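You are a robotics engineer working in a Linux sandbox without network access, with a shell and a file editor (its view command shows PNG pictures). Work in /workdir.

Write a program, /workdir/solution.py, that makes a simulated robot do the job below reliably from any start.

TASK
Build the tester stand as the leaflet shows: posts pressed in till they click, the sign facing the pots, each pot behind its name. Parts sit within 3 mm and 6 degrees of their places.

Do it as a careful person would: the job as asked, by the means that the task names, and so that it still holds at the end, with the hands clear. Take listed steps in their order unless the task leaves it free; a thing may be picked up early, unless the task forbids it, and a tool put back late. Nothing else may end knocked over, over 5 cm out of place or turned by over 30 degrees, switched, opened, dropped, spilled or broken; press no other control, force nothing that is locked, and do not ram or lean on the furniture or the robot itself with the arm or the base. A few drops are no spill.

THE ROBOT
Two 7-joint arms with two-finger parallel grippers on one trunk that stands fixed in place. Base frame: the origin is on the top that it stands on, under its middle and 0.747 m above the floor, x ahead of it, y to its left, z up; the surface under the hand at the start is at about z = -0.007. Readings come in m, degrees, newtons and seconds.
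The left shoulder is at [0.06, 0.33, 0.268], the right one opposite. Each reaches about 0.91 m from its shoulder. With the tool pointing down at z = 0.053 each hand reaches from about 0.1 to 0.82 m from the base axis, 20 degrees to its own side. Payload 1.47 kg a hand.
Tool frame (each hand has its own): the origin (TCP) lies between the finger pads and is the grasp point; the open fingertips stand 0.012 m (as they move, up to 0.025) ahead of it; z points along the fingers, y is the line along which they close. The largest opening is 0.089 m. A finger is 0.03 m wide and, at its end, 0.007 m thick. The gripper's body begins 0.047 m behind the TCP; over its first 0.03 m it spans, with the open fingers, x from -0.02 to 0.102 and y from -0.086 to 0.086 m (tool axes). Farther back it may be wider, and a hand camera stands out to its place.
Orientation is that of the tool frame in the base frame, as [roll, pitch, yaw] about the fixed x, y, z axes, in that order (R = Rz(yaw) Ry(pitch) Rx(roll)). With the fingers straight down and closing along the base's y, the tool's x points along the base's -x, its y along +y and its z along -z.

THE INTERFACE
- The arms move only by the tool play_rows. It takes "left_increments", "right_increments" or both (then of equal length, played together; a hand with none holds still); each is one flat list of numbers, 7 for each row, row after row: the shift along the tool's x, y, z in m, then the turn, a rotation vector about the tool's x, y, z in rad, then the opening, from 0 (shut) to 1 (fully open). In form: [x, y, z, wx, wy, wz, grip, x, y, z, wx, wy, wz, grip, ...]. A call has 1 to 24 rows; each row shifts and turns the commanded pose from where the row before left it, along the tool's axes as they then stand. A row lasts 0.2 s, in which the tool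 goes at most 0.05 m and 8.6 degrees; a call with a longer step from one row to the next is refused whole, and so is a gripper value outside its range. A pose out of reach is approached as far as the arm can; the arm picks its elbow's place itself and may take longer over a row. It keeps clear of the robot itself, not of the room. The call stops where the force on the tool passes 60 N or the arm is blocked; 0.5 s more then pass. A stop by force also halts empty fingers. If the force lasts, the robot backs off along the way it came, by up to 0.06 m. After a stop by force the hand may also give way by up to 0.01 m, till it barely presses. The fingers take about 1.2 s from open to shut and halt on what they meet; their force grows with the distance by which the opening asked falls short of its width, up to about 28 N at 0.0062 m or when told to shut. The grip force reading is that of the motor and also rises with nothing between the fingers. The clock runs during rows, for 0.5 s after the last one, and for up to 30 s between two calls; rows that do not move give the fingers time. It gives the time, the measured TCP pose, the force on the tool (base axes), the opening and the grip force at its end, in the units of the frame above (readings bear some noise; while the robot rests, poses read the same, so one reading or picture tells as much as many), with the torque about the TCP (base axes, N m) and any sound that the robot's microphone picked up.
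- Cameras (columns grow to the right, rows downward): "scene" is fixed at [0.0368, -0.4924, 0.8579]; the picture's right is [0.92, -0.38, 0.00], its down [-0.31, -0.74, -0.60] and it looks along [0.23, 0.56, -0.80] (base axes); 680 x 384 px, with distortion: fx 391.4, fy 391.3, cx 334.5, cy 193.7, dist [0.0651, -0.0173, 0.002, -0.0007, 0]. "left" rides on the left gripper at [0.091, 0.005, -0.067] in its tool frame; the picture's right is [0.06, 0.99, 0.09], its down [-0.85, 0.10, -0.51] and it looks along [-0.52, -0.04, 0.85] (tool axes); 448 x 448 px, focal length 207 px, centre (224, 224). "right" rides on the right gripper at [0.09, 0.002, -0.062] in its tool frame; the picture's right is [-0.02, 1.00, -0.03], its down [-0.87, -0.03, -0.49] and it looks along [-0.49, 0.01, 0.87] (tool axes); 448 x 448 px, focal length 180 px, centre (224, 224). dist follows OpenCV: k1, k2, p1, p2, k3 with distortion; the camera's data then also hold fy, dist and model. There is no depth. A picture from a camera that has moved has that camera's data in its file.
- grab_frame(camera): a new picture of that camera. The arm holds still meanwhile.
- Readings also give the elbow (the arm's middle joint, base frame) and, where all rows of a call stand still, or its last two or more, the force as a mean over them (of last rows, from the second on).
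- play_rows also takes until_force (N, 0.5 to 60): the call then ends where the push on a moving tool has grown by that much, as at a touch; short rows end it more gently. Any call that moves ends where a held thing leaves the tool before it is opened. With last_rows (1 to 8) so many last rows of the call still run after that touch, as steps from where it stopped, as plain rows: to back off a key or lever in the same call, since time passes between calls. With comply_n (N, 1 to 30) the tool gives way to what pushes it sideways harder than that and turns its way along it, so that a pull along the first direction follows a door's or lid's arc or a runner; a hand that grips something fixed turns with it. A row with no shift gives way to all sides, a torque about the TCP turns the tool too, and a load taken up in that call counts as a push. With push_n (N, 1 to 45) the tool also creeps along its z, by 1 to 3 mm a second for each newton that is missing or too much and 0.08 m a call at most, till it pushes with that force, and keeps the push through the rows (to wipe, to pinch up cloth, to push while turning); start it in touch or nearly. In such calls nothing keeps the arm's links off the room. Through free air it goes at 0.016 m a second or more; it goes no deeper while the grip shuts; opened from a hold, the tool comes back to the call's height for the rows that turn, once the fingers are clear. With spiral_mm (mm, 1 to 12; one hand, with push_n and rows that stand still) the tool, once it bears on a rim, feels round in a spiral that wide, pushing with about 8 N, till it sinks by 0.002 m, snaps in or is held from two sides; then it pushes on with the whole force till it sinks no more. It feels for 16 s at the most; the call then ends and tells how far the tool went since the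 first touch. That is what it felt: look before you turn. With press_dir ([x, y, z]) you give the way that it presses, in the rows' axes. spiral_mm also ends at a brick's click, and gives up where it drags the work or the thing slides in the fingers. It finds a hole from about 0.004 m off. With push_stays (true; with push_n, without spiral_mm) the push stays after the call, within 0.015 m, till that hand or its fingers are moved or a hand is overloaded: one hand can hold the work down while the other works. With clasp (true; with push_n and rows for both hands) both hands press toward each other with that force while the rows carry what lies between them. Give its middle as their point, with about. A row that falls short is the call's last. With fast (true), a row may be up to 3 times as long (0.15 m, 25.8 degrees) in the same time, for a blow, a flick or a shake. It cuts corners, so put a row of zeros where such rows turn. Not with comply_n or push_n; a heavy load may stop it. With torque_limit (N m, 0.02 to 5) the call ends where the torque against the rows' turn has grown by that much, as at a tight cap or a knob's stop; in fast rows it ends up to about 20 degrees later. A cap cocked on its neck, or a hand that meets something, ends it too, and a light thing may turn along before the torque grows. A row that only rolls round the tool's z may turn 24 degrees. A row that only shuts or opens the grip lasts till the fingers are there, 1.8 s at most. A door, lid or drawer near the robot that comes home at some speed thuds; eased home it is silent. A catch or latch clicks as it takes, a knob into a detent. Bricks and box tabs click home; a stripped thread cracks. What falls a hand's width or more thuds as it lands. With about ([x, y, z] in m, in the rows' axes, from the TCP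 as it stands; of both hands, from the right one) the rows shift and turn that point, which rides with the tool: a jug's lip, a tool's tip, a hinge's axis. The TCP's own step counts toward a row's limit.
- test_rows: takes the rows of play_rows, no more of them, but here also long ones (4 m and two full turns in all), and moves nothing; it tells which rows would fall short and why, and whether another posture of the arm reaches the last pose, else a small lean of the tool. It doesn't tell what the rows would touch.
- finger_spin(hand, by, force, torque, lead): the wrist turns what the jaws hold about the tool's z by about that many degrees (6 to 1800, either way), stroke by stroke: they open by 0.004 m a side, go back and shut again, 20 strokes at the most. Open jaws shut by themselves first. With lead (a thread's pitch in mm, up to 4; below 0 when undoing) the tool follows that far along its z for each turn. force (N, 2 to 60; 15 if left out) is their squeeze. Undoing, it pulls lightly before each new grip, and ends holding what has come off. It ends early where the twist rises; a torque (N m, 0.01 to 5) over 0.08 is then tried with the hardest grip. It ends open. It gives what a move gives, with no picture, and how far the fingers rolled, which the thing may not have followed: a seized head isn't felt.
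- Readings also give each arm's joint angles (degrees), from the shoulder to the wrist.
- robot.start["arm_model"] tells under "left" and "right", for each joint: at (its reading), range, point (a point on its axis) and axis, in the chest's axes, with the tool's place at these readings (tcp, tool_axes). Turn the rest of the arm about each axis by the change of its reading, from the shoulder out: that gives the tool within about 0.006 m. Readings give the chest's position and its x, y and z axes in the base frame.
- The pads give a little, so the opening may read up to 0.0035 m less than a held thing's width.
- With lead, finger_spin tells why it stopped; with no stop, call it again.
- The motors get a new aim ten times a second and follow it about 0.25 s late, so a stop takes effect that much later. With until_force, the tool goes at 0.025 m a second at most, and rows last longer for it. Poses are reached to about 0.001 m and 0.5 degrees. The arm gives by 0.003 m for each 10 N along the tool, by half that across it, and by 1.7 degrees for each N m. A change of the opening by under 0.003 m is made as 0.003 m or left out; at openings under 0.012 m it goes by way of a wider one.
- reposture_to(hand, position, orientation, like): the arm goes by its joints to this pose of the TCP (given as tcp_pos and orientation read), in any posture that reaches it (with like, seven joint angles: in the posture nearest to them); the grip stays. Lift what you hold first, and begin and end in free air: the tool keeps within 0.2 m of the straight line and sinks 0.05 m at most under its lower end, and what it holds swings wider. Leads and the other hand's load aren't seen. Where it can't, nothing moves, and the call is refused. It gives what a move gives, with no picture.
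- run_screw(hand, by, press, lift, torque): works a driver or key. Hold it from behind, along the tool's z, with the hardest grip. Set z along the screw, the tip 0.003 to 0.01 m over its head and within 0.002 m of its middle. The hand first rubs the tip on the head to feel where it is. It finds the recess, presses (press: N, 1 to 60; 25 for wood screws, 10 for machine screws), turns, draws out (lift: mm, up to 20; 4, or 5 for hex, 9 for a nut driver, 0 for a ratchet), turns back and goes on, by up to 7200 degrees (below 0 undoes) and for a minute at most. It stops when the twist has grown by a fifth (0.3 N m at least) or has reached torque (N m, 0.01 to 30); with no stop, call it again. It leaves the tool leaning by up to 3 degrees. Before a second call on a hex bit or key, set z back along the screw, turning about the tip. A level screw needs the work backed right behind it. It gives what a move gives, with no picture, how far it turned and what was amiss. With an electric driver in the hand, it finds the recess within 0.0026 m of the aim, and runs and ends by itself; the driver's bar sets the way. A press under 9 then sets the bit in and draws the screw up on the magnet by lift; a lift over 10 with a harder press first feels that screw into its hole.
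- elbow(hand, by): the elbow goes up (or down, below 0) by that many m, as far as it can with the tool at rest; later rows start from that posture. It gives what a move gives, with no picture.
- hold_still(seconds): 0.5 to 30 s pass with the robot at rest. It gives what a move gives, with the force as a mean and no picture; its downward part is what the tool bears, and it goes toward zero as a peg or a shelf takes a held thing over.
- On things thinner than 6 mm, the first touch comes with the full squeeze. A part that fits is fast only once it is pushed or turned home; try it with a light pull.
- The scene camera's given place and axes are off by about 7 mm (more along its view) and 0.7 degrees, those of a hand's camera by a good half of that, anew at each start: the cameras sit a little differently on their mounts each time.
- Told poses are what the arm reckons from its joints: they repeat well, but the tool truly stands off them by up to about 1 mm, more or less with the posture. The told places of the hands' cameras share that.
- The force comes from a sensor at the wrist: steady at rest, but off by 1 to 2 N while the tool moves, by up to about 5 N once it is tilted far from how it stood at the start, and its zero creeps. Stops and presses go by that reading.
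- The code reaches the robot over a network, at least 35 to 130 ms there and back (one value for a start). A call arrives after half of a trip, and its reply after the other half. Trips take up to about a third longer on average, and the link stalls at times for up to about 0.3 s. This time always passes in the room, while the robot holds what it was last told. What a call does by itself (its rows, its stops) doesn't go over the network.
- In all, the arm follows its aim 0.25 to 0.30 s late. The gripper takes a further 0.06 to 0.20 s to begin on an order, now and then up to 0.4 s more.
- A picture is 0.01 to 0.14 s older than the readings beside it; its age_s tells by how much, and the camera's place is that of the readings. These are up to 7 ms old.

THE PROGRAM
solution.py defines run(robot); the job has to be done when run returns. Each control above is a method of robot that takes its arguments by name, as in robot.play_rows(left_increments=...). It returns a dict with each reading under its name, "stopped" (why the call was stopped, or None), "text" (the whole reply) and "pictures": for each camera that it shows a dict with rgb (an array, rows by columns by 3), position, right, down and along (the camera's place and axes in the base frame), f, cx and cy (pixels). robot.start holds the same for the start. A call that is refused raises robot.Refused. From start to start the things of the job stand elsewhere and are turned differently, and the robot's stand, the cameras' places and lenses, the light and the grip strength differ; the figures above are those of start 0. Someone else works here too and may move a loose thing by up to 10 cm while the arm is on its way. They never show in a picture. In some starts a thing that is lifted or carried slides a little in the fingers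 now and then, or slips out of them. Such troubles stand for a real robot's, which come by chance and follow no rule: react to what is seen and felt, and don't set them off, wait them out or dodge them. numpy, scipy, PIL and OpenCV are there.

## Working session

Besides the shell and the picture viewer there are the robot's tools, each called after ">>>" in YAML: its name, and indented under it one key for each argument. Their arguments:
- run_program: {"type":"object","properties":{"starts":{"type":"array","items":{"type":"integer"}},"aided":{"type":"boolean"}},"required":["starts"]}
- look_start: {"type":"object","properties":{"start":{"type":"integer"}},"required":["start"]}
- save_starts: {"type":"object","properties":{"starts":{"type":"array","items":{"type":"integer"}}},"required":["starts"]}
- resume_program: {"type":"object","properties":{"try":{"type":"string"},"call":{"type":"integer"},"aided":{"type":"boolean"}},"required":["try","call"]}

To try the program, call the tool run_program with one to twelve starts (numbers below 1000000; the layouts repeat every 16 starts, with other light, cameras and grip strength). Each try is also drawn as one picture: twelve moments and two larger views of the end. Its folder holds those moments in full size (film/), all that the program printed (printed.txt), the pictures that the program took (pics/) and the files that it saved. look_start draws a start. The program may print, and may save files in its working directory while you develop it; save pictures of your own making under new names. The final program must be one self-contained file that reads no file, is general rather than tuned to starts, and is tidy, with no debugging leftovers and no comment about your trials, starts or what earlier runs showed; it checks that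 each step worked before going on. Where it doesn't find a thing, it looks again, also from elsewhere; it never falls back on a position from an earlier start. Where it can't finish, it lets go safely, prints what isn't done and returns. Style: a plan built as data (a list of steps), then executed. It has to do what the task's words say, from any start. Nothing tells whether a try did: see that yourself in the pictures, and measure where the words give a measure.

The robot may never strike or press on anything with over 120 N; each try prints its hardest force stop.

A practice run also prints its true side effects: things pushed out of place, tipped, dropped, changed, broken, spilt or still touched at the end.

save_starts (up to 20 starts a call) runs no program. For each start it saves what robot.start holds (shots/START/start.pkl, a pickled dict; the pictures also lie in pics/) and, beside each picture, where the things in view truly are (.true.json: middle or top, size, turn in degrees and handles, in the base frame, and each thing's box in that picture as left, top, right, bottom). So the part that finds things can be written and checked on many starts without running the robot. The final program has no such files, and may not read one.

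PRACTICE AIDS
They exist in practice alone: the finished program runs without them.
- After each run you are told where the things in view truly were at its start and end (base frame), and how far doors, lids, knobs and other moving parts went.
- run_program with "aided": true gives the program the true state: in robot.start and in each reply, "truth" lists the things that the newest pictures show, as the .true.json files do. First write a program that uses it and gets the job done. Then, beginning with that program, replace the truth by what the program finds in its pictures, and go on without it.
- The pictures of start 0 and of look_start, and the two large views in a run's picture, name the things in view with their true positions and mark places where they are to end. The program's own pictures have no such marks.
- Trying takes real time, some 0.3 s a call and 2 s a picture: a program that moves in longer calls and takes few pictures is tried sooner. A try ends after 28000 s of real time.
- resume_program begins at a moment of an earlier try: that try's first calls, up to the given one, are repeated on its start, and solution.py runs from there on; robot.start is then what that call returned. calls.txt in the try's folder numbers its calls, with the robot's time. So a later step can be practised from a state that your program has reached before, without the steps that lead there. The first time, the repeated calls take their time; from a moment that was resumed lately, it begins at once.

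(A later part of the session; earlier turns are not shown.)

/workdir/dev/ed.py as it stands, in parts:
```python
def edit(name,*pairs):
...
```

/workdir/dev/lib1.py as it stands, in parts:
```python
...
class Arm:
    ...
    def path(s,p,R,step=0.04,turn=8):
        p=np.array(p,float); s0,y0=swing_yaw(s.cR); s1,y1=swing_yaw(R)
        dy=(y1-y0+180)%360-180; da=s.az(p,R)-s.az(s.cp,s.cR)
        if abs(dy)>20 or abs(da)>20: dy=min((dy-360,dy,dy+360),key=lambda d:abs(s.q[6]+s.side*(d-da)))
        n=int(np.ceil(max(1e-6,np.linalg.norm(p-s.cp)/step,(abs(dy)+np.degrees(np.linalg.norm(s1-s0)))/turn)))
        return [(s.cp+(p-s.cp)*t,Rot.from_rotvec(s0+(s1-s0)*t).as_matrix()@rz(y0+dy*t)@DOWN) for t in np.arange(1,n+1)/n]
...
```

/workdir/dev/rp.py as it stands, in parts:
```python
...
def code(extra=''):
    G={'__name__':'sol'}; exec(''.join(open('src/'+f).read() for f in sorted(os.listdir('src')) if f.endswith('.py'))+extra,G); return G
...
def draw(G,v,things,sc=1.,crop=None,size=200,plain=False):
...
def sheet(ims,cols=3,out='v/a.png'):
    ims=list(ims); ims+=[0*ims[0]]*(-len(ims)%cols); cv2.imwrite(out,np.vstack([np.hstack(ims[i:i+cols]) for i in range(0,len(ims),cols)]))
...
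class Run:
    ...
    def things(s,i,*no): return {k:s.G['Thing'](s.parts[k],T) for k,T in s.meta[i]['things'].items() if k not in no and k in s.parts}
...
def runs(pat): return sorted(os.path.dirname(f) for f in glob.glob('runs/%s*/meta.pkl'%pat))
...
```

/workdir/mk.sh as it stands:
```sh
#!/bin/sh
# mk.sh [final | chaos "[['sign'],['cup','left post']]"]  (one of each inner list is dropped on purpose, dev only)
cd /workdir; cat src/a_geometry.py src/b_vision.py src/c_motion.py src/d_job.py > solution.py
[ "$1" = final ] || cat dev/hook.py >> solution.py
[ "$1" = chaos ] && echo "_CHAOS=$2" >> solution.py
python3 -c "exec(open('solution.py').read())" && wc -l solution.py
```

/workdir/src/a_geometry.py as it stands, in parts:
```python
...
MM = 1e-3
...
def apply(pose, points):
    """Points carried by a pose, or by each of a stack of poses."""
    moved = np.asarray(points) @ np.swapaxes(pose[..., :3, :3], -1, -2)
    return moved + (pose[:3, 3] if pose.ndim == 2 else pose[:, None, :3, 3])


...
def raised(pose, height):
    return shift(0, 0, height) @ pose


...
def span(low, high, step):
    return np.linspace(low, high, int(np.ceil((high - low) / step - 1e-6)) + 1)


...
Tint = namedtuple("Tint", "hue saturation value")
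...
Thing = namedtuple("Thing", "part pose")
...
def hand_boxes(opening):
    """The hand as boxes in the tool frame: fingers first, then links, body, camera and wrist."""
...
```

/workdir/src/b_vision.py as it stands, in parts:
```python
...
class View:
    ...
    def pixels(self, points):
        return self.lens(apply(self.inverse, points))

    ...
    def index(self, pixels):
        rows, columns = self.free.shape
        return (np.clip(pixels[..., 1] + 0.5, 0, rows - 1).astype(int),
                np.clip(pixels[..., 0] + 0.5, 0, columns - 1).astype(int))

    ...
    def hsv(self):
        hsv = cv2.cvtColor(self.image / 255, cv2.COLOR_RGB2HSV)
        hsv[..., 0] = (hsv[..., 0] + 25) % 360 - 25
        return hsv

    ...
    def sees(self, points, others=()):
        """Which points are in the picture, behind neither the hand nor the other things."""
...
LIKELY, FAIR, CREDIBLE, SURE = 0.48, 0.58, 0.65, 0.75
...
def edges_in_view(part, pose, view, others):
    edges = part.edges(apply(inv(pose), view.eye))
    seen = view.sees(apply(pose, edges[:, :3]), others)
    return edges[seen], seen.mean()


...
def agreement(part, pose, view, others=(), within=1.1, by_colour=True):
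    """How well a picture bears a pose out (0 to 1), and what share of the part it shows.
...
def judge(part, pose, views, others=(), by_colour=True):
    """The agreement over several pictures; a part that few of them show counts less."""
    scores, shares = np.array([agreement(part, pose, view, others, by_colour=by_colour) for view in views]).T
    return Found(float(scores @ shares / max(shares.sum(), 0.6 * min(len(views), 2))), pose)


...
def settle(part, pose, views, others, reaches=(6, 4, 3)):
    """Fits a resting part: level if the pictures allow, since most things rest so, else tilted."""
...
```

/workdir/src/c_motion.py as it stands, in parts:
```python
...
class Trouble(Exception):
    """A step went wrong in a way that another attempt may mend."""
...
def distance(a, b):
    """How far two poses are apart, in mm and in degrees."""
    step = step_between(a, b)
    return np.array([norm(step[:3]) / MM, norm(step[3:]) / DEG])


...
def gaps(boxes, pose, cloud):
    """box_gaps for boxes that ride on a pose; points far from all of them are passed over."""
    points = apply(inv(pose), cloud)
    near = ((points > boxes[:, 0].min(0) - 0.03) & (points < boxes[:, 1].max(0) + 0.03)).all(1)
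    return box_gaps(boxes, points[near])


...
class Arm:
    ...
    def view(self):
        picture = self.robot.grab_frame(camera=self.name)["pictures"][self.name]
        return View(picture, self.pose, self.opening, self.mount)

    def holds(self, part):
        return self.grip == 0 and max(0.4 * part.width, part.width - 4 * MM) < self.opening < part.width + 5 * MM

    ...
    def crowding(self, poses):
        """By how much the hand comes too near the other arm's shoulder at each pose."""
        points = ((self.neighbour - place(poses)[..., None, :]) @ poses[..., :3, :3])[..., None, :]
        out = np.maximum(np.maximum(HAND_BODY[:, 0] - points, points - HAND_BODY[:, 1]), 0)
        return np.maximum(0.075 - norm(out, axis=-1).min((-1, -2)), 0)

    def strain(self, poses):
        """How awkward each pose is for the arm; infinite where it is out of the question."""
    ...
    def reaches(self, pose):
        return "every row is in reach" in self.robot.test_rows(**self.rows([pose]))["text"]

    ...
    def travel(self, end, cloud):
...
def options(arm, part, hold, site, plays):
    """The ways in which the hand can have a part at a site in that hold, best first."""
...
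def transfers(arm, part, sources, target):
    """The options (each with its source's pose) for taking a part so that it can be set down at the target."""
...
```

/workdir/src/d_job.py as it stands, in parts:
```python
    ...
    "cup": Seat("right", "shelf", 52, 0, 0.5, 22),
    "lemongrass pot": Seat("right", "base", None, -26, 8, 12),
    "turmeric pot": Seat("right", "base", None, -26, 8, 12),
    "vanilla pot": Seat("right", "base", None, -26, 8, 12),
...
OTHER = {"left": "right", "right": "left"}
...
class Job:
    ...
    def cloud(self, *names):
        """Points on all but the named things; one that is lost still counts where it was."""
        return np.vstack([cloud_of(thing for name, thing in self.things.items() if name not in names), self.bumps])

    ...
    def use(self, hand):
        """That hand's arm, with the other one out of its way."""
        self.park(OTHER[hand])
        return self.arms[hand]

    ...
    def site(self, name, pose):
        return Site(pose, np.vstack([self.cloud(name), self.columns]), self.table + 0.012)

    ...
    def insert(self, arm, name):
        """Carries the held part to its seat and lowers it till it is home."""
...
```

```bash
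cd /workdir && export OPENBLAS_NUM_THREADS=1 && cat dev/ed.py && cat > dev/e1.py <<'E'
import sys; sys.path.insert(0,'dev'); from ed import edit
edit('c',
'''        path = [pose]
        for rise in np.diff(span(0, max(0, height - pose[2, 3]), 0.03)):
            path.append(raised(path[-1], rise))
            while self.crowding(path[-1]) > self.crowding(pose):
''','''        path = [pose]
        for rise in np.diff(span(0, max(0, height - pose[2, 3]), 0.03)):
            path.append(raised(path[-1], rise))
            while self.crowding(path[-1]) > max(0, self.crowding(path[-2]) - rise / 6):
''',
'Site = namedtuple("Site", "pose cloud floor")','''# Where a part is taken or left: what is around, from how high the hand comes, and the tool poses that have failed.
Site = namedtuple("Site", "pose cloud floor approach failures")''',
'''    costs = np.where((askew < 0.33) & ~scrapes, arm.strain(tools) + 2 * askew * lying, np.inf)
''','''    crowding = arm.crowding(raised(tools, site.approach))
    costs = np.where((askew < 0.33) & ~scrapes & (crowding < 16 * MM),
                     arm.strain(tools) + 2 * askew * lying + crowding / (10 * MM), np.inf)
''',
'''        if gaps(hand_boxes(part.width)[:2], tool, site.cloud).min() < -MM:
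            continue
''','''        has_failed = any((distance(tool, failure) < 12).all() for failure in site.failures)
        if has_failed or gaps(hand_boxes(part.width)[:2], tool, site.cloud).min() < -MM:
            continue
''')
edit('d',
'''    def site(self, name, pose):
        return Site(pose, np.vstack([self.cloud(name), self.columns]), self.table + 0.012)
''','''    def site(self, name, pose, approach=0.03):
        return Site(pose, np.vstack([self.cloud(name), self.columns]), self.table + 0.012, approach, self.out_of_reach)
''',
('                sources = [self.site(name, pose) for pose in poses]','        raise Trouble(f"no way was found to grip'),
'''                sources = [self.site(name, pose, 0.06) for pose in poses]
                for source, pick in transfers(self.arms[hand], part, sources, self.site(name, goal)):
                    self.things[name] = Thing(part, source)
                    return self.use(hand), pick, index
''',
('        for option in options(arm, part, inv(held), self.site(name, goal), (3.5','        raise Trouble(f"the {name} can\'t be set down'),
'''        for _ in range(4):
            for option in options(arm, part, inv(held), self.site(name, goal), (3.5 * MM, 2 * MM))[:1]:
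                with contextlib.suppress(Trouble):
                    arm.travel(raised(option.tool, height), self.cloud())
                    if arm.reaches(option.tool):
                        return
                if not arm.holds(part):
                    raise Trouble(f"the {name} slipped out")
                self.out_of_reach.append(option.tool)
        self.seats[name] = self.seats[name]._replace(hand=OTHER[arm.name])
''',
'        arm.rise(0.06)\n','        arm.rise(0.06, 7.5)\n')
E
python3 dev/e1.py; grep -n "def carry" -A16 src/d_job.py; grep -n "def choose" -A18 src/d_job.py
cat > dev/x3.py <<'E'
import sys; sys.path.insert(0,'dev'); from rp import *
G=code(); globals().update({k:v for k,v in G.items() if not k.startswith('__')})
r=Run(G,'020_68'); ims=[]
for last,names in ((75,['sign']),(124,['sign']),(127,['lemongrass pot','turmeric pot'])):
    vs=[r.view(i) for i in range(last-2,last+1)]; th=r.things(last)
    for n in names:
        o=[t for k,t in th.items() if k!=n]; f=settle(*th[n],vs,o,(4,3))
        print(last,n,'%.2f'%f.score,distance(f.pose,th[n].pose),[np.round(edges_in_view(*th[n],v,o)[1],2) for v in vs],[np.round(agreement(*th[n],v,o,2.1),2).tolist() for v in vs],[np.round(agreement(*th[n],v,o,2.1,by_colour=False),2).tolist() for v in vs])
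    ims+=[draw(G,v,th) for v in vs]
sheet(ims)
E
python3 dev/x3.py
```

```text
def edit(name,*pairs):
    p='/workdir/'+({'a':'src/a_geometry.py','b':'src/b_vision.py','c':'src/c_motion.py','d':'src/d_job.py','h':'dev/hook.py'}[name]); s=open(p).read()
    for a,b in zip(pairs[::2],pairs[1::2]):
        if isinstance(a,tuple):
            assert s.count(a[0])==1,(s.count(a[0]),a[0]); i=s.index(a[0]); j=s.index(a[1],i+1) if a[1] else len(s); s=s[:i]+b+s[j:]
        else:
            assert s.count(a)==1,(s.count(a),a); s=s.replace(a,b)
    open(p,'w').write(s)
463:    def carry(self, arm, name, goal, height):
464-        """Takes the held part to that height over its goal."""
465-        part, held = arm.load
466-        for _ in range(4):
467-            for option in options(arm, part, inv(held), self.site(name, goal), (3.5 * MM, 2 * MM))[:1]:
468-                with contextlib.suppress(Trouble):
469-                    arm.travel(raised(option.tool, height), self.cloud())
470-                    if arm.reaches(option.tool):
471-                        return
472-                if not arm.holds(part):
473-                    raise Trouble(f"the {name} slipped out")
474-                self.out_of_reach.append(option.tool)
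475-        self.seats[name] = self.seats[name]._replace(hand=OTHER[arm.name])
476-        raise Trouble(f"the {name} can't be set down as it is held")
477-
478-    def insert(self, arm, name):
479-        """Carries the held part to its seat and lowers it till it is home."""
307:    def choose(self, name, goals):
308-        """The arm and the grip that take a part to the first goal that allows it, and that goal's index."""
309-        part, pose = self.things[name]
310-        poses = [pose]
311-        if isinstance(part, Round):
312-            ends = [pose, pose @ rx(180)] if part.reversible else [pose]
313-            poses = [frame(rz(heading(end[:3, 2])) @ ry(angle(end[:3, 2], UP)), place(end)) for end in ends]
314-        for index, goal in enumerate(goals):
315-            for hand in self.hands_for(name, place(pose)):
316-                sources = [self.site(name, pose, 0.06) for pose in poses]
317-                for source, pick in transfers(self.arms[hand], part, sources, self.site(name, goal)):
318-                    self.things[name] = Thing(part, source)
319-                    return self.use(hand), pick, index
320-        raise Trouble(f"no way was found to grip the {name}")
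321-
322-    def check_still_there(self, arm, name):
323-        part, pose = self.things[name]
324-        score, share = agreement(part, pose, arm.view(), self.others(name), 2.1, by_colour=False)
325-        if share > 0.15 and score < 0.45 - 0.1 * self.alarms.count(name):
75 sign 0.42 [0.8 0.1] [np.float64(0.9), np.float64(0.86), np.float64(0.53)] [[0.94, 0.9], [0.21, 0.86], [0.1, 0.53]] [[0.94, 0.9], [0.93, 0.86], [0.94, 0.53]]
124 sign 0.44 [0.4 0. ] [np.float64(1.0), np.float64(1.0), np.float64(1.0)] [[0.41, 1.0], [0.18, 1.0], [0.86, 1.0]] [[0.77, 1.0], [0.8, 1.0], [0.86, 1.0]]
127 lemongrass pot 0.34 [0.3 0. ] [np.float64(0.71), np.float64(0.4), np.float64(0.7)] [[0.83, 0.71], [0.0, 0.4], [0.12, 0.7]] [[0.83, 0.71], [0.01, 0.4], [0.15, 0.7]]
127 turmeric pot 0.34 [0.5 0. ] [np.float64(0.7), np.float64(0.38), np.float64(0.7)] [[0.79, 0.7], [0.04, 0.38], [0.08, 0.7]] [[0.79, 0.7], [0.09, 0.38], [0.15, 0.7]]
```

View /workdir/v/a.png

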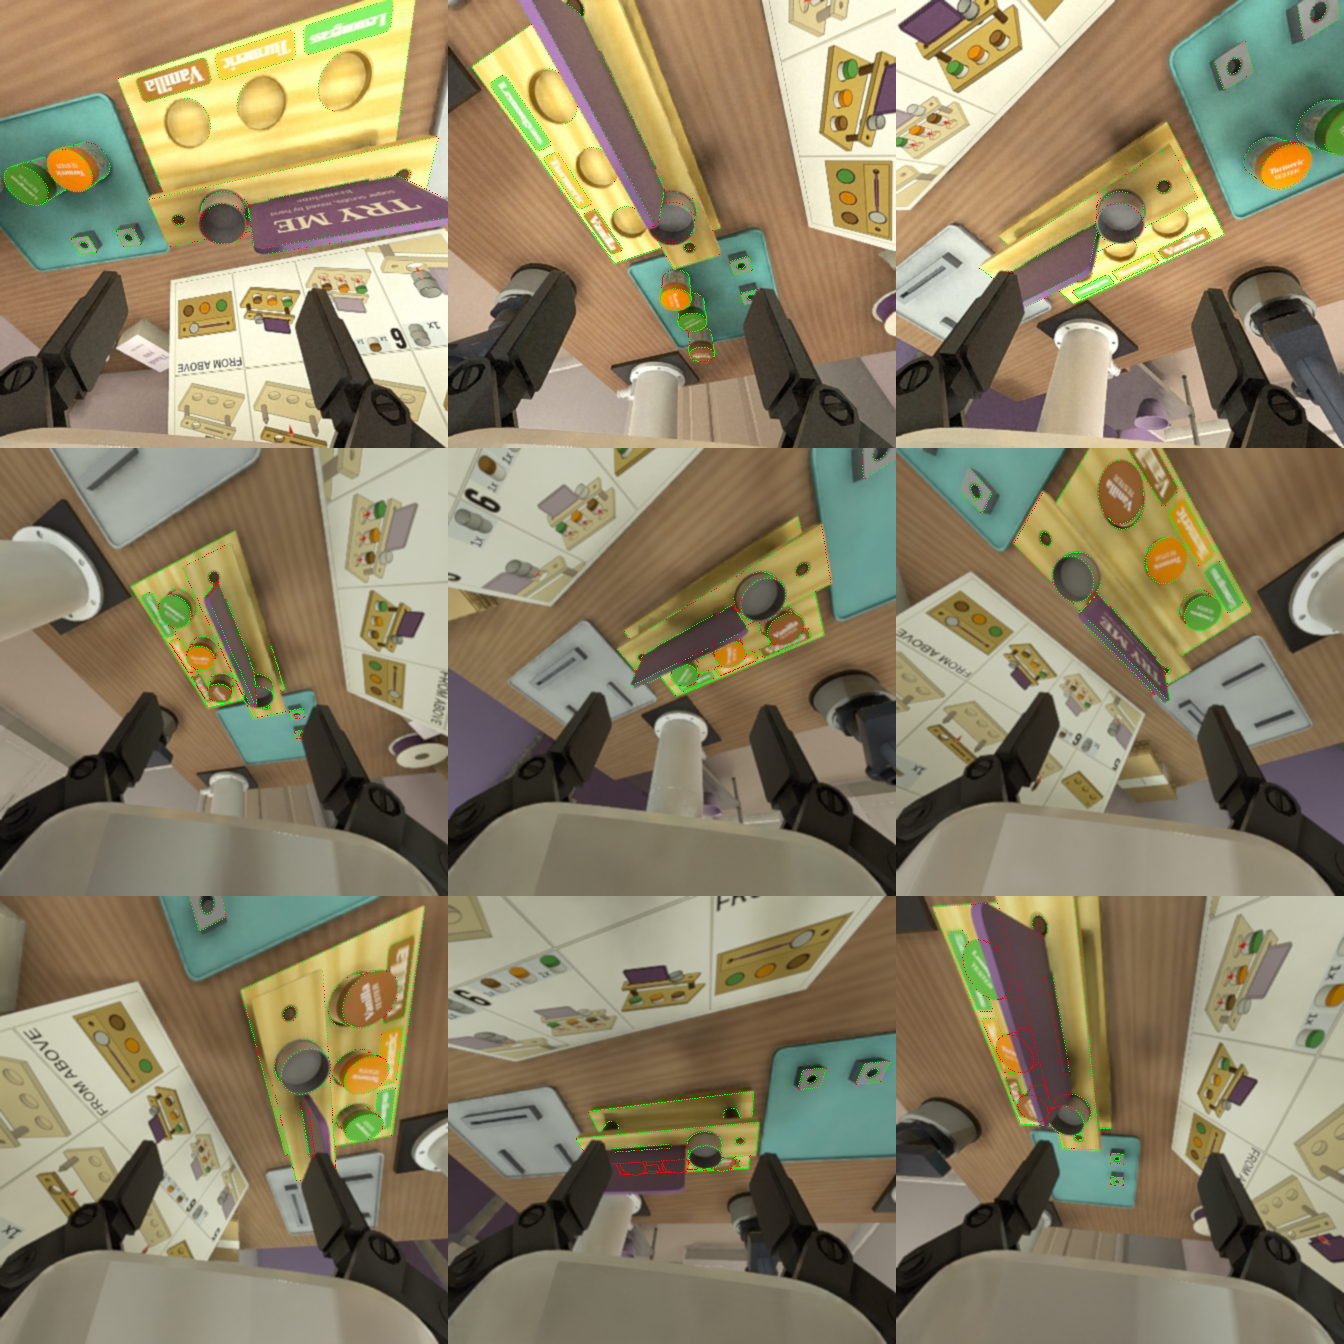

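```bash
cd /workdir && cat src/b_vision.py
```

```text
# ---------------------------------------------------------------- pictures

def sample(image, pixels, how=cv2.INTER_LINEAR):
    where = np.ascontiguousarray(pixels, np.float32).reshape(len(pixels), -1, 2)
    return cv2.remap(image, where, None, how).reshape(pixels.shape[:-1] + image.shape[2:])


class View:
    """A picture of a hand camera; `mount` corrects the camera's told pose."""

    def __init__(self, picture, tool, opening, mount):
        self.image = cv2.GaussianBlur(np.asarray(picture["rgb"], np.float32), (0, 0), 0.7)
        axes = np.c_[picture["right"], picture["down"], picture["along"]]
        self.told = frame(Rotation.from_matrix(axes).as_matrix(), picture["position"])
        self.focal, self.centre = picture["f"], np.array([picture["cx"], picture["cy"]]) - 0.5
        self.tool, self.opening = tool, opening
        self.masks, self.screens = {}, []
        self.remount(mount)

    def remount(self, mount):
        self.camera = self.told @ mount
        self.inverse, self.eye = inv(self.camera), place(self.camera)
        free = np.zeros(self.image.shape[:2], np.uint8)
        free[3:-3, 3:-3] = 1
        self.inside = free > 0
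        self.hand = hand_boxes(self.opening)[:11]
        for box in self.hand + np.array([[-MM], [MM]]):
            outline = np.clip(self.pixels(apply(self.tool, box_corners([box]))), -3000, 3000)
            cv2.fillConvexPoly(free, cv2.convexHull(outline.round().astype(np.int32)), 0)
        self.free = free > 0

    def lens(self, points):
        return self.focal * points[..., :2] / np.maximum(points[..., 2:], MM) + self.centre

    def pixels(self, points):
        return self.lens(apply(self.inverse, points))

    def on_level(self, pixels, z):
        """Where the rays through the pixels meet the height z."""
        rays = np.c_[(pixels - self.centre) / self.focal, np.ones(len(pixels))] @ self.camera[:3, :3].T
        return self.eye + rays * (z - self.eye[2]) / np.minimum(rays[:, 2:], -1e-3)

    def index(self, pixels):
        rows, columns = self.free.shape
        return (np.clip(pixels[..., 1] + 0.5, 0, rows - 1).astype(int),
                np.clip(pixels[..., 0] + 0.5, 0, columns - 1).astype(int))

    @cached_property
    def hsv(self):
        hsv = cv2.cvtColor(self.image / 255, cv2.COLOR_RGB2HSV)
        hsv[..., 0] = (hsv[..., 0] + 25) % 360 - 25
        return hsv

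    def mask(self, tint):
        if tint not in self.masks:
            low, high = np.array(tint).T
            mask = cv2.medianBlur(((self.hsv - low) % 360 <= high - low + 1e-3).all(2).astype(np.uint8), 3)
            self.masks[tint] = cv2.morphologyEx(mask, cv2.MORPH_CLOSE, np.ones((5, 5))) > 0
        return self.masks[tint]

    def tinted(self, tint, points, others):
        """For those of the points that are in sight: whether the picture has the tint there."""
        at = self.index(self.pixels(points))
        return self.mask(tint)[at][self.free[at] & self.sees(points, others)]

    @cached_property
    def contrast(self):
        """How much each pixel stands out from its wider surroundings."""
        around = cv2.medianBlur(self.image.astype(np.uint8), 61)
        return norm(self.image - around, axis=2) / (20 + around.mean(2))

    @cached_property
    def edge_distance(self):
        """For each of eight directions, each pixel's distance from an edge that runs across it."""
        image = cv2.GaussianBlur(self.image, (0, 0), 0.6)
        gx, gy = cv2.Sobel(image, -1, 1, 0) / 8, cv2.Sobel(image, -1, 0, 1) / 8
        xx, xy, yy = (gx * gx).sum(2), (gx * gy).sum(2), (gy * gy).sum(2)
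        turn = 0.5 * np.arctan2(2 * xy, xx - yy)
        steep = 1000 * np.sqrt(xx + yy) / (20 + image.mean(2))
        edges = cv2.Canny((steep * np.cos(turn)).astype(np.int16), (steep * np.sin(turn)).astype(np.int16),
                          28, 55, L2gradient=True) > 0
        return np.stack([cv2.distanceTransform((~edges | (abs(np.sin(turn - k * np.pi / 8)) > 0.38)).astype(np.uint8),
                                               cv2.DIST_L2, 3) for k in range(8)])

    def nearness(self, poses, edges, tolerance, before_hand=False):
        """For each pose, how near the edges come to edges of the picture (0 to 1)."""
        scores = [np.zeros(0)]
        for start in range(0, len(poses), 2000):
            stack = self.inverse @ poses[start:start + 2000]
            pixels = self.lens(apply(stack, edges[:, :3]))
            along = self.lens(apply(stack, edges[:, :3] + 1e-4 * edges[:, 3:])) - pixels
            k = np.round(np.arctan2(along[..., 0], -along[..., 1]) * 8 / np.pi).astype(int) % 8
            at = self.index(pixels)
            near = 1 / (1 + (self.edge_distance[(k, *at)] / tolerance) ** 2)
            scores.append(np.where((self.inside if before_hand else self.free)[at], near, 0.35).mean(1))
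        return np.concatenate(scores)

    def sees(self, points, others=()):
        """Which points are in the picture, behind neither the hand nor the other things."""
        back = inv(self.tool)
        seen = self.inside[self.index(self.pixels(points))]
        seen &= ~boxes_hide(self.hand, apply(back, self.eye), apply(back, points + MM * unit(self.eye - points)))
        for part, pose in (*others, *self.screens):
            back = inv(pose)
            seen &= ~part.hides(apply(back, self.eye), apply(back, points + 4 * MM * unit(self.eye - points)))
        return seen

    def match(self, pose, edges, reach):
        """For each edge: the likeliest edge of the picture within reach pixels across it."""
        pixels = self.pixels(apply(pose, edges[:, :3]))
        along = unit(self.pixels(apply(pose, edges[:, :3] + 1e-4 * edges[:, 3:])) - pixels)
        across = np.c_[-along[:, 1], along[:, 0]]
        steps = np.arange(-reach - 1, reach + 1.01, 0.5)
        where = pixels[:, None] + across[:, None] * steps[:, None]
        strips = [sample(self.image, where + along[:, None] * k) for k in (-1, 0, 1)]
        colours = sum(strips) / 3
        light = 20 + colours.mean((1, 2))[:, None]
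        steep = norm(colours[:, 2:] - colours[:, :-2], axis=2) / light
        askew = norm(strips[2] - strips[0], axis=2)[:, 2:-2] / (2 * light)
        middle, steps = steep[:, 1:-1], steps[2:-2]
        peak = (middle >= steep[:, 2:]) & (middle > steep[:, :-2]) & self.inside[self.index(where[:, 2:-2])]
        rows, best = np.arange(len(edges)), np.argmax(np.sqrt(middle) * peak * np.exp(-0.5 * (steps / reach) ** 2), 1)
        a, b, c = (steep[rows, best + k] for k in range(3))
        offset = steps[best] + 0.5 * np.clip(0.5 * (a - c) / np.minimum(a - 2 * b + c, -1e-9), -1, 1)
        square = np.clip(2 - askew[rows, best] / (0.3 * b + 1e-9), 0, 1)
        weight = np.clip((b - 0.02) / 0.05, 0, 1) * peak[rows, best] * square
        return Match(edges[:, :3], pixels + across * offset[:, None], across, offset, weight)


Match = namedtuple("Match", "points pixels across offset weight")
Found = namedtuple("Found", "score pose")
LIKELY, FAIR, CREDIBLE, SURE = 0.48, 0.58, 0.65, 0.75


# ---------------------------------------------------------------- fitting a part to pictures

def edges_in_view(part, pose, view, others):
    edges = part.edges(apply(inv(pose), view.eye))
    seen = view.sees(apply(pose, edges[:, :3]), others)
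    return edges[seen], seen.mean()


def fit(part, pose, views, leeway, others=(), reaches=(5, 4, 3, 2, 2), axes=None):
    """Draws a pose onto the pictures' edges.

    leeway holds how far it may be off in each of six ways (mm, degrees), about the part's middle
    and along the given axes, else along those of the room.
    """
    pivot = frame(np.eye(3) if axes is None else axes, place(pose))
    rest, x = inv(pivot) @ pose, np.zeros(6)
    stiffness = (np.array(leeway) * np.repeat([MM, DEG], 3)) ** -2.0
    for reach in reaches:
        pose = pivot @ twist(x) @ rest
        seen = [(view, edges_in_view(part, pose, view, others)[0]) for view in views]
        matches = [(view, view.match(pose, edges, reach)) for view, edges in seen if len(edges) > 5]
        if not matches:
            break

        def misses(x):
            moved = pivot @ twist(x) @ rest
            return np.concatenate([((view.pixels(apply(moved, m.points)) - m.pixels) * m.across).sum(1)
                                   for view, m in matches])

        miss = misses(x)
        slope = np.stack([(misses(x + 1e-5 * e) - miss) / 1e-5 for e in np.eye(6)], 1)
        for _ in range(3):
            weight = np.concatenate([m.weight for _, m in matches]) / (1 + (2 * miss / reach) ** 2) ** 2
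            step = np.linalg.solve(slope.T @ (slope * weight[:, None]) + np.diag(stiffness),
                                   slope.T @ (weight * miss) + stiffness * x)
            x, miss = x - step, miss - slope @ step
    return pivot @ twist(x) @ rest


def agreement(part, pose, view, others=(), within=1.1, by_colour=True):
    """How well a picture bears a pose out (0 to 1), and what share of the part it shows.

    Colour is no guide close to the fingers, where the glossy parts are seen at a slant.
    """
    edges, share = edges_in_view(part, pose, view, others)
    if len(edges) < 10:
        return 0.0, 0.0
    match = view.match(pose, edges, 2)
    score = np.mean(match.weight * (abs(match.offset) < within))
    for tint, points in part.patches(apply(inv(pose), view.eye)) if by_colour else ():
        right = view.tinted(tint, apply(pose, points), others)
        score *= min(1, (right.sum() + 0.5) / (len(right) + 0.5) / 0.7)
    return float(score), share


def judge(part, pose, views, others=(), by_colour=True):
    """The agreement over several pictures; a part that few of them show counts less."""
    scores, shares = np.array([agreement(part, pose, view, others, by_colour=by_colour) for view in views]).T
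    return Found(float(scores @ shares / max(shares.sum(), 0.6 * min(len(views), 2))), pose)


def nearness(part, poses, view, tolerance=2.5, count=50):
    """View.nearness for a part, whose outline depends on the side that it is seen from."""
    eyes = ((view.eye - place(poses))[:, None] @ poses[:, :3, :3])[:, 0]
    if isinstance(part, Round):
        spins = np.tile(np.eye(4), (len(poses), 1, 1))
        x, y = unit(eyes[:, :2] + 1e-9).T
        spins[:, 0, 0], spins[:, 0, 1], spins[:, 1, 0], spins[:, 1, 1] = x, -y, y, x
        poses, eyes = poses @ spins, np.c_[norm(eyes[:, :2], axis=1), 0 * x, eyes[:, 2]]
        sides = np.round(np.arctan2(eyes[:, 2], eyes[:, 0]) / (10 * DEG))
    else:
        sides = (eyes > 0) @ (1, 2, 4)
    scores = np.zeros(len(poses))
    for side in np.unique(sides):
        edges = part.edges(eyes[sides == side].mean(0))
        scores[sides == side] = view.nearness(poses[sides == side], edges[::max(1, len(edges) // count)], tolerance)
    return scores


def peaks(poses, scores, count, apart):
    """The best poses, no two of them closer together than apart."""
    best = []
    while len(best) < count and len(poses):
        best.append(poses[scores.argmax()].copy())
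        far = norm(place(poses) - place(best[-1]), axis=1) > apart
        poses, scores = poses[far], scores[far]
    return best


def coloured(tint, points, views):
    """For each row of points: in how many pictures they show, and what share has the tint there."""
    shown = right = 0
    for view in views:
        at = view.index(view.pixels(points))
        shown, right = shown + view.free[at].mean(1), right + (view.free[at] & view.mask(tint)[at]).mean(1)
    return shown, right / np.maximum(shown, 1e-6)


def resting_ways(part):
    """The ways in which a part may rest: its turns, and the height of its middle over its foot."""
    if isinstance(part, Round):
        lying = [rz(a) @ ry(90) for a in range(0, 180 if part.reversible else 360, 12)]
        ways = [([np.eye(4)], part.half), (lying, part.radius)]
        leaning = [[rz(a) @ ry(tilt) for a in range(0, 360, 15)] for tilt in (36, 65)]
        return ways if part.reversible else ways + [(turns, part.half) for turns in (*leaning, [rx(180)])]
    if isinstance(part, Sign):
        return [([rz(a) for a in range(0, 180, 4)], part.half),
                ([rz(a) @ rx(90) for a in range(0, 360, 5)], part.width / 2)]
    return [([rz(a) for a in range(0, 90, 10)], part.half)]


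def guesses_by_tint(part, views, spots, table):
    """Likely poses over the spots, for each way of resting in turn."""
    for turns, height in resting_ways(part):
        tint, skin = next(patch for patch in part.patches(turns[0][2, :3]) if len(patch[1]))
        turns = [shift(*apply(turn, skin.mean(0)) * (-1, -1, 0)) @ turn for turn in turns]
        origins = np.vstack([np.c_[spots, np.full(len(spots), table + height + k * MM)] for k in (3, 10, 18)])
        around = apply(turns[0], skin) if len(turns) == 1 else grid((-4, 0, 4), (-4, 0, 4), [0]) * MM
        shown, share = coloured(tint, origins[:, None] + around, views)
        origins = origins[(shown > 1.2) & (share > 0.15)]
        contrast = np.sort([view.contrast[view.index(view.pixels(origins))] for view in views], axis=0)[:2].sum(0)
        poses = spread(turns, origins[np.argsort(-contrast)[:200000 // len(turns)]])
        poses = np.vstack([some[coloured(tint, apply(some, skin), views)[1] > 0.65]
                           for some in np.array_split(poses, 20)])
        if len(poses):
            yield peaks(poses, sum(nearness(part, poses, view, count=30) for view in views), 10, 8 * MM)


def shelf_guesses(part, views, spots, table):
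    """Likely poses of the shelf: laid every way round the circles that may be its big hole."""
    x, _, radius = np.array(part.holes_mm[0]) * part.k
    turns = [rz(a) @ ry(b) @ shift(-x, 0, -part.half) for a in range(0, 360, 2) for b in (-7, 0, 7)]
    circles = spread([np.eye(4)], np.vstack([np.c_[spots, np.full(len(spots), table + k * MM)] for k in (15, 23, 31, 39)]))
    scores = sum(view.nearness(circles, ring(0, 0, 0, radius)[::3], 2.5) for view in views)
    poses = spread(turns, place(np.array(peaks(circles, scores, 24, 7 * MM))))
    yield peaks(poses, sum(nearness(part, poses, view, 3, 80) for view in views), 5, 6 * MM)


def overlap(a, b):
    """Whether two things take up much the same room."""
    apart = norm(apply(a.pose, a.part.core)[:, None] - apply(b.pose, b.part.core), axis=2).min()
    return apart < max(0.35 * (a.part.width + b.part.width), 0.012)


def settle(part, pose, views, others, reaches=(6, 4, 3)):
    """Fits a resting part: level if the pictures allow, since most things rest so, else tilted."""
    axis = np.argmax(abs(pose[2, :3]))
    level = aligned(pose, axis, UP * np.sign(pose[2, axis]))
    level = fit(part, level, views, (8, 8, 8, 0.01, 0.01, 8), others, reaches + (2,))
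    tilted = fit(part, pose, views, (8, 8, 8, 4, 4, 8), others, reaches + (3, 2, 2))
    if angle(tilted[:3, axis], level[:3, axis]) > 5:
        tilted = fit(part, tilted, views, (8, 8, 8, 8, 8, 8), others, (5, 4, 3, 2, 2))
    level, tilted = judge(part, level, views, others), judge(part, tilted, views, others)
    return tilted if tilted.score > level.score + (0.08 if isinstance(part, Round) and axis == 2 else 0.03) else level


def search(part, views, spots, table, others=(), wanted=1):
    """The poses in which the pictures show the part over any of the spots, best first."""
    taken = [thing for thing in others if isinstance(thing.part, Round) and not isinstance(part, Holder)]
    if isinstance(part, Round):
        for thing in taken:
            spots = spots[norm(spots - place(thing.pose)[:2], axis=1) > thing.part.radius]
    found = []
    for guesses in (shelf_guesses if isinstance(part, Shelf) else guesses_by_tint)(part, views, spots, table):
        found += [settle(part, pose, views, others) for pose in guesses]
        found = sorted((f for f in found if f.score > LIKELY and f.pose[2, 3] > table),
                       key=lambda f: 0.1 * (f.pose[2, 2] < -0.5) - f.score)
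        found = [f for i, f in enumerate(found) if not any(
            overlap(thing, Thing(part, f.pose)) for thing in taken + [Thing(part, g.pose) for g in found[:i]])]
        if sum(f.score > SURE for f in found) >= wanted:
            break
    return found


def centred(part, held):
    """A part's pose in the tool frame, once the flat pads have squared it up between them."""
    if isinstance(part, Round):
        turn = swing(held[:3, 2], held[:3, 2] * (1, 0, 1))
    else:
        turn = swing(held[:3, 1], held[:3, 1] * (0, 1, 0))
    held = frame(twist([0, 0, 0, *turn]) @ held, place(held))
    return shift(0, -held[1, 3], 0) @ held


def support(part, tool, held, views):
    """How well pictures bear out a held part's pose; an edge counts as far as a slide would move it."""
    pose, right, total = tool @ held, 0, 3
    for view in views:
        edges = edges_in_view(part, pose, view, ())[0]
        if len(edges) > 5:
            match, points = view.match(pose, edges, 2), apply(pose, edges[:, :3])
            moves = [view.pixels(points + MM * tool[:3, axis]) - view.pixels(points) for axis in (0, 2)]
            weight = np.minimum(1, sum((move * match.across).sum(1) ** 2 for move in moves))
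            right, total = right + weight @ (match.weight * (abs(match.offset) < 1.1)), total + weight.sum()
    return right / total


def fit_held(part, tool, held, views, leeway):
    """Fits a held part, which can only slide and turn along the pads; gives its pose in the tool frame."""
    pose = fit(part, tool @ held, views, (leeway, 0.3, leeway, 0.2, 1.5 * leeway, 0.2), (), (3, 3, 2, 2), tool)
    held = inv(tool) @ pose
    return Found(support(part, tool, held, views), held)


def find_held(part, tool, held, views):
    """Like fit_held, for a part that may have slid far."""
    pad = shift(0, 0, 0.01)
    slides = spread([pad @ ry(a) @ inv(pad) for a in range(-24, 25, 3)], grid(span(-16, 16, 1.6), [0], span(-16, 16, 1.6)) * MM)
    scores = -2 * norm(place(slides), axis=1) - 0.1 * abs(slides[:, 0, 2])
    for view in views:
        edges = edges_in_view(part, tool @ held, view, ())[0]
        if len(edges) > 10:
            scores += view.nearness(tool @ slides @ held, edges[::1 + len(edges) // 120], 2.5, True)
    finds = [fit_held(part, tool, pose, views, 2) for pose in [held, *peaks(slides @ held, scores, 6, 3 * MM)]]
    return max(finds, key=lambda f: f.score - min(0.06, 0.008 * distance(f.pose, held).sum()))


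def find_leaflet(views, table):
    """The leaflet: where the pictures are whiter inside its outline than outside."""
    poses = spread([rz(a) for a in range(-110, -69, 4)], grid(span(0.3, 0.6, 0.01), span(-0.3, 0.5, 0.02), [table]))
    foot = [leaflet_points(span(-0.45, 0.45, 0.06), [up]) for up in (0.03, -0.03)]
    sides = [leaflet_points((-out, out), span(0.05, 0.4, 0.05)) for out in (0.45, 0.55)]
    score = 0
    for view, (inner, outer) in itertools.product(views, (foot, sides)):
        inner, outer = (view.index(view.pixels(apply(poses, points))) for points in (inner, outer))
        white = view.image.min(2)
        score = score + (np.minimum(white[inner] - white[outer], 100) * view.free[inner] * view.free[outer]).mean(1)
    sheet = leaflet_points(span(-0.6, 0.6, 0.04), span(0, 1, 0.04)) - (0, 0.01, 0)
    return Thing(Obstacle(sheet), poses[score.argmax()])


def find_rim(views, middle, level):
    """The rim of the small parts' tray: the outline of what all pictures show in its colour."""
    spots = grid(*[span(-0.2, 0.2, 2 * MM)] * 2, [level]) + (*middle[:2], 0)
    shown, share = coloured(TEAL, spots[:, None], views)
    inside = cv2.morphologyEx(((shown > 1) & (share > 0.9)).astype(np.uint8).reshape(201, 201),
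                              cv2.MORPH_OPEN, np.ones((3, 3))).ravel() > 0
    if inside.sum() < 1000:
        return Thing(Obstacle(np.zeros((0, 3))), np.eye(4))
    (x, y), (a, b), turn = cv2.minAreaRect((spots[inside, :2] / MM).astype(np.float32))
    rim = np.vstack([rectangle(0, 0, 0, (a / 2 - inset) * MM, (b / 2 - inset) * MM) for inset in (0, 3)])
    return Thing(Obstacle(rim[:, :3]), shift(x * MM, y * MM, level) @ rz(turn))


# ---------------------------------------------------------------- the base and the cameras

def find_base(view, base, level, sizes):
    """The base in one picture, sought from its green name. Its distance goes with its size."""
    count, labels, stats, _ = cv2.connectedComponentsWithStats(view.mask(GREEN).astype(np.uint8))
    poses = []
    for label in 1 + np.argsort(-stats[1:, cv2.CC_STAT_AREA])[:5]:
        points = view.on_level(np.argwhere(labels == label)[:, ::-1], level)
        (x, y), (a, b), turn = cv2.minAreaRect((points[:, :2] / MM).astype(np.float32))
        if 45 < max(a, b) < 95 and 10 < min(a, b) < 32:
            turns = [rz(turn + 90 * (a < b) + flip + more) @ shift(-p * base.k, -q * base.k, -base.half)
                     for flip in (0, 180) for more in range(-8, 9) for p, q, _, _ in base.prints_mm]
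            poses.append(spread(turns, view.eye + (np.array([x * MM, y * MM, level]) - view.eye) / sizes[:, None]))
    if not poses:
        return Found(0.0, None)
    poses = np.vstack(poses)
    found = []
    for pose in peaks(poses, nearness(base, poses, view, 3, 150), 3, 4 * MM):
        pose = fit(base, pose, [view], (20, 20, 20, 0.1, 0.1, 3), reaches=(8, 6, 5, 4))
        pose = fit(base, pose, [view], (20, 20, 20, 2, 2, 2), reaches=(4, 3, 2, 2))
        found.append(judge(base, pose, [view]))
    return max(found, key=lambda f: f.score)


Calibration = namedtuple("Calibration", "mount pose scale misfit")


def solve_mount(sightings, scale=None):
    """A camera's mount, the base's pose and (unless given) the kit's scale, from pictures of the base."""
    views = [view for view, _ in sightings]
    points = [edges_in_view(Base(1), pose, view, ())[0][:, :3] for view, pose in sightings]
    pixels = [view.pixels(apply(pose, p)) for (view, pose), p in zip(sightings, points)]

    def misses(x):
        stand = shift(*x[6:9]) @ rz(x[9])
        return np.concatenate([(view.lens(apply(inv(view.told @ twist(x)) @ stand, p * (scale or x[10]))) - q).ravel()
                               for view, p, q in zip(views, points, pixels)])

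    pose = sightings[0][1]
    result = least_squares(misses, np.r_[np.zeros(6), place(pose), heading(pose[:3, 0]), 1], method="lm")
    x = result.x
    return Calibration(twist(x), shift(*x[6:9]) @ rz(x[9]), scale or x[10], np.sqrt(np.mean(result.fun ** 2)))


def refit_sightings(sightings):
    """Each picture's own pose of the base, begun from where the clearest pictures agree on it."""
    mount, stand, scale, _ = solve_mount([(view, found.pose) for view, found in sightings if found.score > 0.9])
    for view, _ in sightings:
        seen = inv(view.told @ mount) @ stand
        found = judge(Base(1), fit(Base(1), view.told @ frame(seen, place(seen) / scale), [view],
                                   (20, 20, 20, 2, 2, 2), reaches=(3, 2, 2)), [view])
        if found.score > SURE:
            yield view, found.pose
```

```bash
cd /workdir && export OPENBLAS_NUM_THREADS=1 && cat > dev/x4.py <<'E'
import sys; sys.path.insert(0,'dev'); from rp import *
G=code(); globals().update({k:v for k,v in G.items() if not k.startswith('__')})
for d in runs('016')+runs('019')+runs('020'):
    r=Run(G,d); H=[]; Tb=[]
    for i,m in list(enumerate(r.meta))[::3]:
        if 'sign' not in m['things'] or m['load'] is not None: continue
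        th=r.things(i); v=r.view(i); o=[t for k,t in th.items() if k!='sign']
        s,sh=agreement(*th['sign'],v,o,by_colour=False)
        if s<.7 or sh<.4: continue
        P=apply(th['sign'].pose,th['sign'].part.skin); at=v.index(v.pixels(P)); ok=v.free[at]&v.sees(P,o)
        if ok.sum()<4: continue
        h=v.hsv[at][ok].copy(); h[:,0]=(h[:,0]-150)%360+150; H.append(np.median(h,0))
    H=np.array(H)
    if len(H): print(d[5:],len(H),'hue %.0f %.0f %.0f'%tuple(np.percentile(H[:,0],(0,50,100))),'sat %.2f %.2f'%(H[:,1].min(),H[:,1].max()),'at maxhue',np.round(H[H[:,0].argmax()][1:]*100))
E
python3 dev/x4.py
```

```text
016_start10 4 hue 283 309 322 sat 0.25 0.41 at maxhue [32. 31.]
016_start11 6 hue 280 294 320 sat 0.24 0.47 at maxhue [28. 29.]
016_start19 3 hue 291 301 315 sat 0.30 0.39 at maxhue [39. 16.]
016_start22 5 hue 275 293 299 sat 0.39 0.48 at maxhue [45. 31.]
016_start24 6 hue 262 267 300 sat 0.31 0.49 at maxhue [31. 26.]
016_start26 7 hue 269 278 328 sat 0.24 0.46 at maxhue [24. 36.]
016_start28 5 hue 273 277 282 sat 0.29 0.39 at maxhue [29. 52.]
016_start29 7 hue 276 307 346 sat 0.36 0.42 at maxhue [36. 23.]
016_start33 9 hue 282 300 377 sat 0.19 0.32 at maxhue [24. 47.]
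016_start39 9 hue 271 298 341 sat 0.19 0.42 at maxhue [27. 30.]
016_start5 7 hue 280 294 326 sat 0.25 0.40 at maxhue [26. 33.]
016_start7 10 hue 278 315 343 sat 0.24 0.52 at maxhue [31. 38.]
019_start41 4 hue 278 306 323 sat 0.21 0.37 at maxhue [27. 28.]
019_start42 5 hue 279 284 296 sat 0.33 0.51 at maxhue [33. 24.]
019_start43 1 hue 289 289 289 sat 0.45 0.45 at maxhue [45. 27.]
019_start44 11 hue 272 285 317 sat 0.30 0.45 at maxhue [30. 38.]
019_start46 9 hue 297 322 338 sat 0.22 0.37 at maxhue [25. 31.]
019_start47 5 hue 283 316 326 sat 0.34 0.52 at maxhue [36. 29.]
019_start48 9 hue 278 299 340 sat 0.29 0.45 at maxhue [29. 23.]
019_start49 5 hue 289 297 340 sat 0.30 0.50 at maxhue [30. 26.]
019_start50 6 hue 283 286 328 sat 0.28 0.39 at maxhue [30. 42.]
019_start51 7 hue 256 275 313 sat 0.31 0.44 at maxhue [31. 30.]
019_start52 6 hue 281 298 349 sat 0.32 0.52 at maxhue [32. 32.]
019_start55 5 hue 276 280 315 sat 0.28 0.33 at maxhue [28. 31.]
020_start43 6 hue 274 296 321 sat 0.29 0.46 at maxhue [34. 28.]
020_start49 6 hue 288 302 309 sat 0.23 0.47 at maxhue [47. 17.]
020_start52 5 hue 280 312 347 sat 0.25 0.50 at maxhue [33. 29.]
020_start64 7 hue 283 290 334 sat 0.30 0.52 at maxhue [35. 26.]
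020_start65 6 hue 283 304 321 sat 0.36 0.45 at maxhue [36. 30.]
020_start66 6 hue 269 274 295 sat 0.26 0.41 at maxhue [41. 19.]
020_start68 13 hue 300 332 359 sat 0.24 0.35 at maxhue [30. 21.]
020_start69 6 hue 300 325 349 sat 0.22 0.45 at maxhue [32. 33.]
020_start70 6 hue 275 301 337 sat 0.27 0.44 at maxhue [27. 31.]
020_start77 6 hue 281 297 331 sat 0.26 0.47 at maxhue [30. 27.]
```

```bash
cd /workdir && export OPENBLAS_NUM_THREADS=1 && cat > dev/e1.py <<'E'
import sys; sys.path.insert(0,'dev'); from ed import edit
edit('a','Tint((245, 345)','Tint((240, 360)')
edit('d','''            if found.score < LIKELY:
                self.lost.add(name)
''','''            if found.score < LIKELY and judge(part, found.pose, views, others, by_colour=False).score < CREDIBLE:
                self.lost.add(name)
''')
E
python3 dev/e1.py; python3 dev/x1.py | sed -n '/----/,$p' | grep right | head -5; ./mk.sh; cat dev/sum.sh
```

```text
right 2.16 [212.  220.   43.8] yaw 20 [  5.3 -15.1   0. ] [ 0.  13.6 28.9] [  78.   29.    0.  112.  -26.   32. -101.]
right 2.47 [212.1 219.6  43.8] yaw 30 [  7.9 -13.9   0. ] [ 0.  13.5 24.6] [  77.   28.    0.  115.  -25.   28. -111.]
right 2.68 [213.8 219.6  49.4] yaw -110 [ 7.5 -2.8  0. ] [0.  0.  2.1] [ 75.  28.   0. 113.  -1.  31.   6.]
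right 2.88 [211.1 219.   44.2] yaw 30 [ 11.8 -20.9   0. ] [ 0.  13.  24.4] [ 77.  28.   0. 117. -45.  25. -93.]
right 2.88 [213.1 220.4  43. ] yaw 20 [ 2.7 -7.5  0. ] [ 0.  14.  28.9] [  76.   31.    0.  109.  -11.   37. -115.]
1964 solution.py
#!/bin/sh
# dev/sum.sh 015 : oddities of each try
for d in runs/$1_start*; do echo "== ${d#runs/} $(grep -aE 'is built|end, cpu|FINAL' $d/printed.txt | tr '\n' ' ' | sed -E 's/The tester stand is//; s/[0-9]+\|[0-9]+ FINAL//; s/end, cpu.*//')"; grep -avE 'FINAL|inspect|choose [a-z]+ \[[^S]*$|picked|lower|push went|heard snap|ERR \[-?[01]\.. -?[01]\.. -?[01]\..\].*mytilt|missing \[\]|calibrated|host True|is built|end, cpu|^\.|^ *$|Not done|holder|stopped stopped' $d/printed.txt | sed -E 's/hold (v[0-9+]+) .* slid/hold \1 slid/; s/; the commanded pose is now the measured one//; s/tyaw [-0-9.]+ //; s/it found no way.*//; s/the (left|right) arm stopped: stopped//' | grep -av 'slid.*[0-9]  mytilt' | cut -c1-140 | head -${2:-14}; done
```

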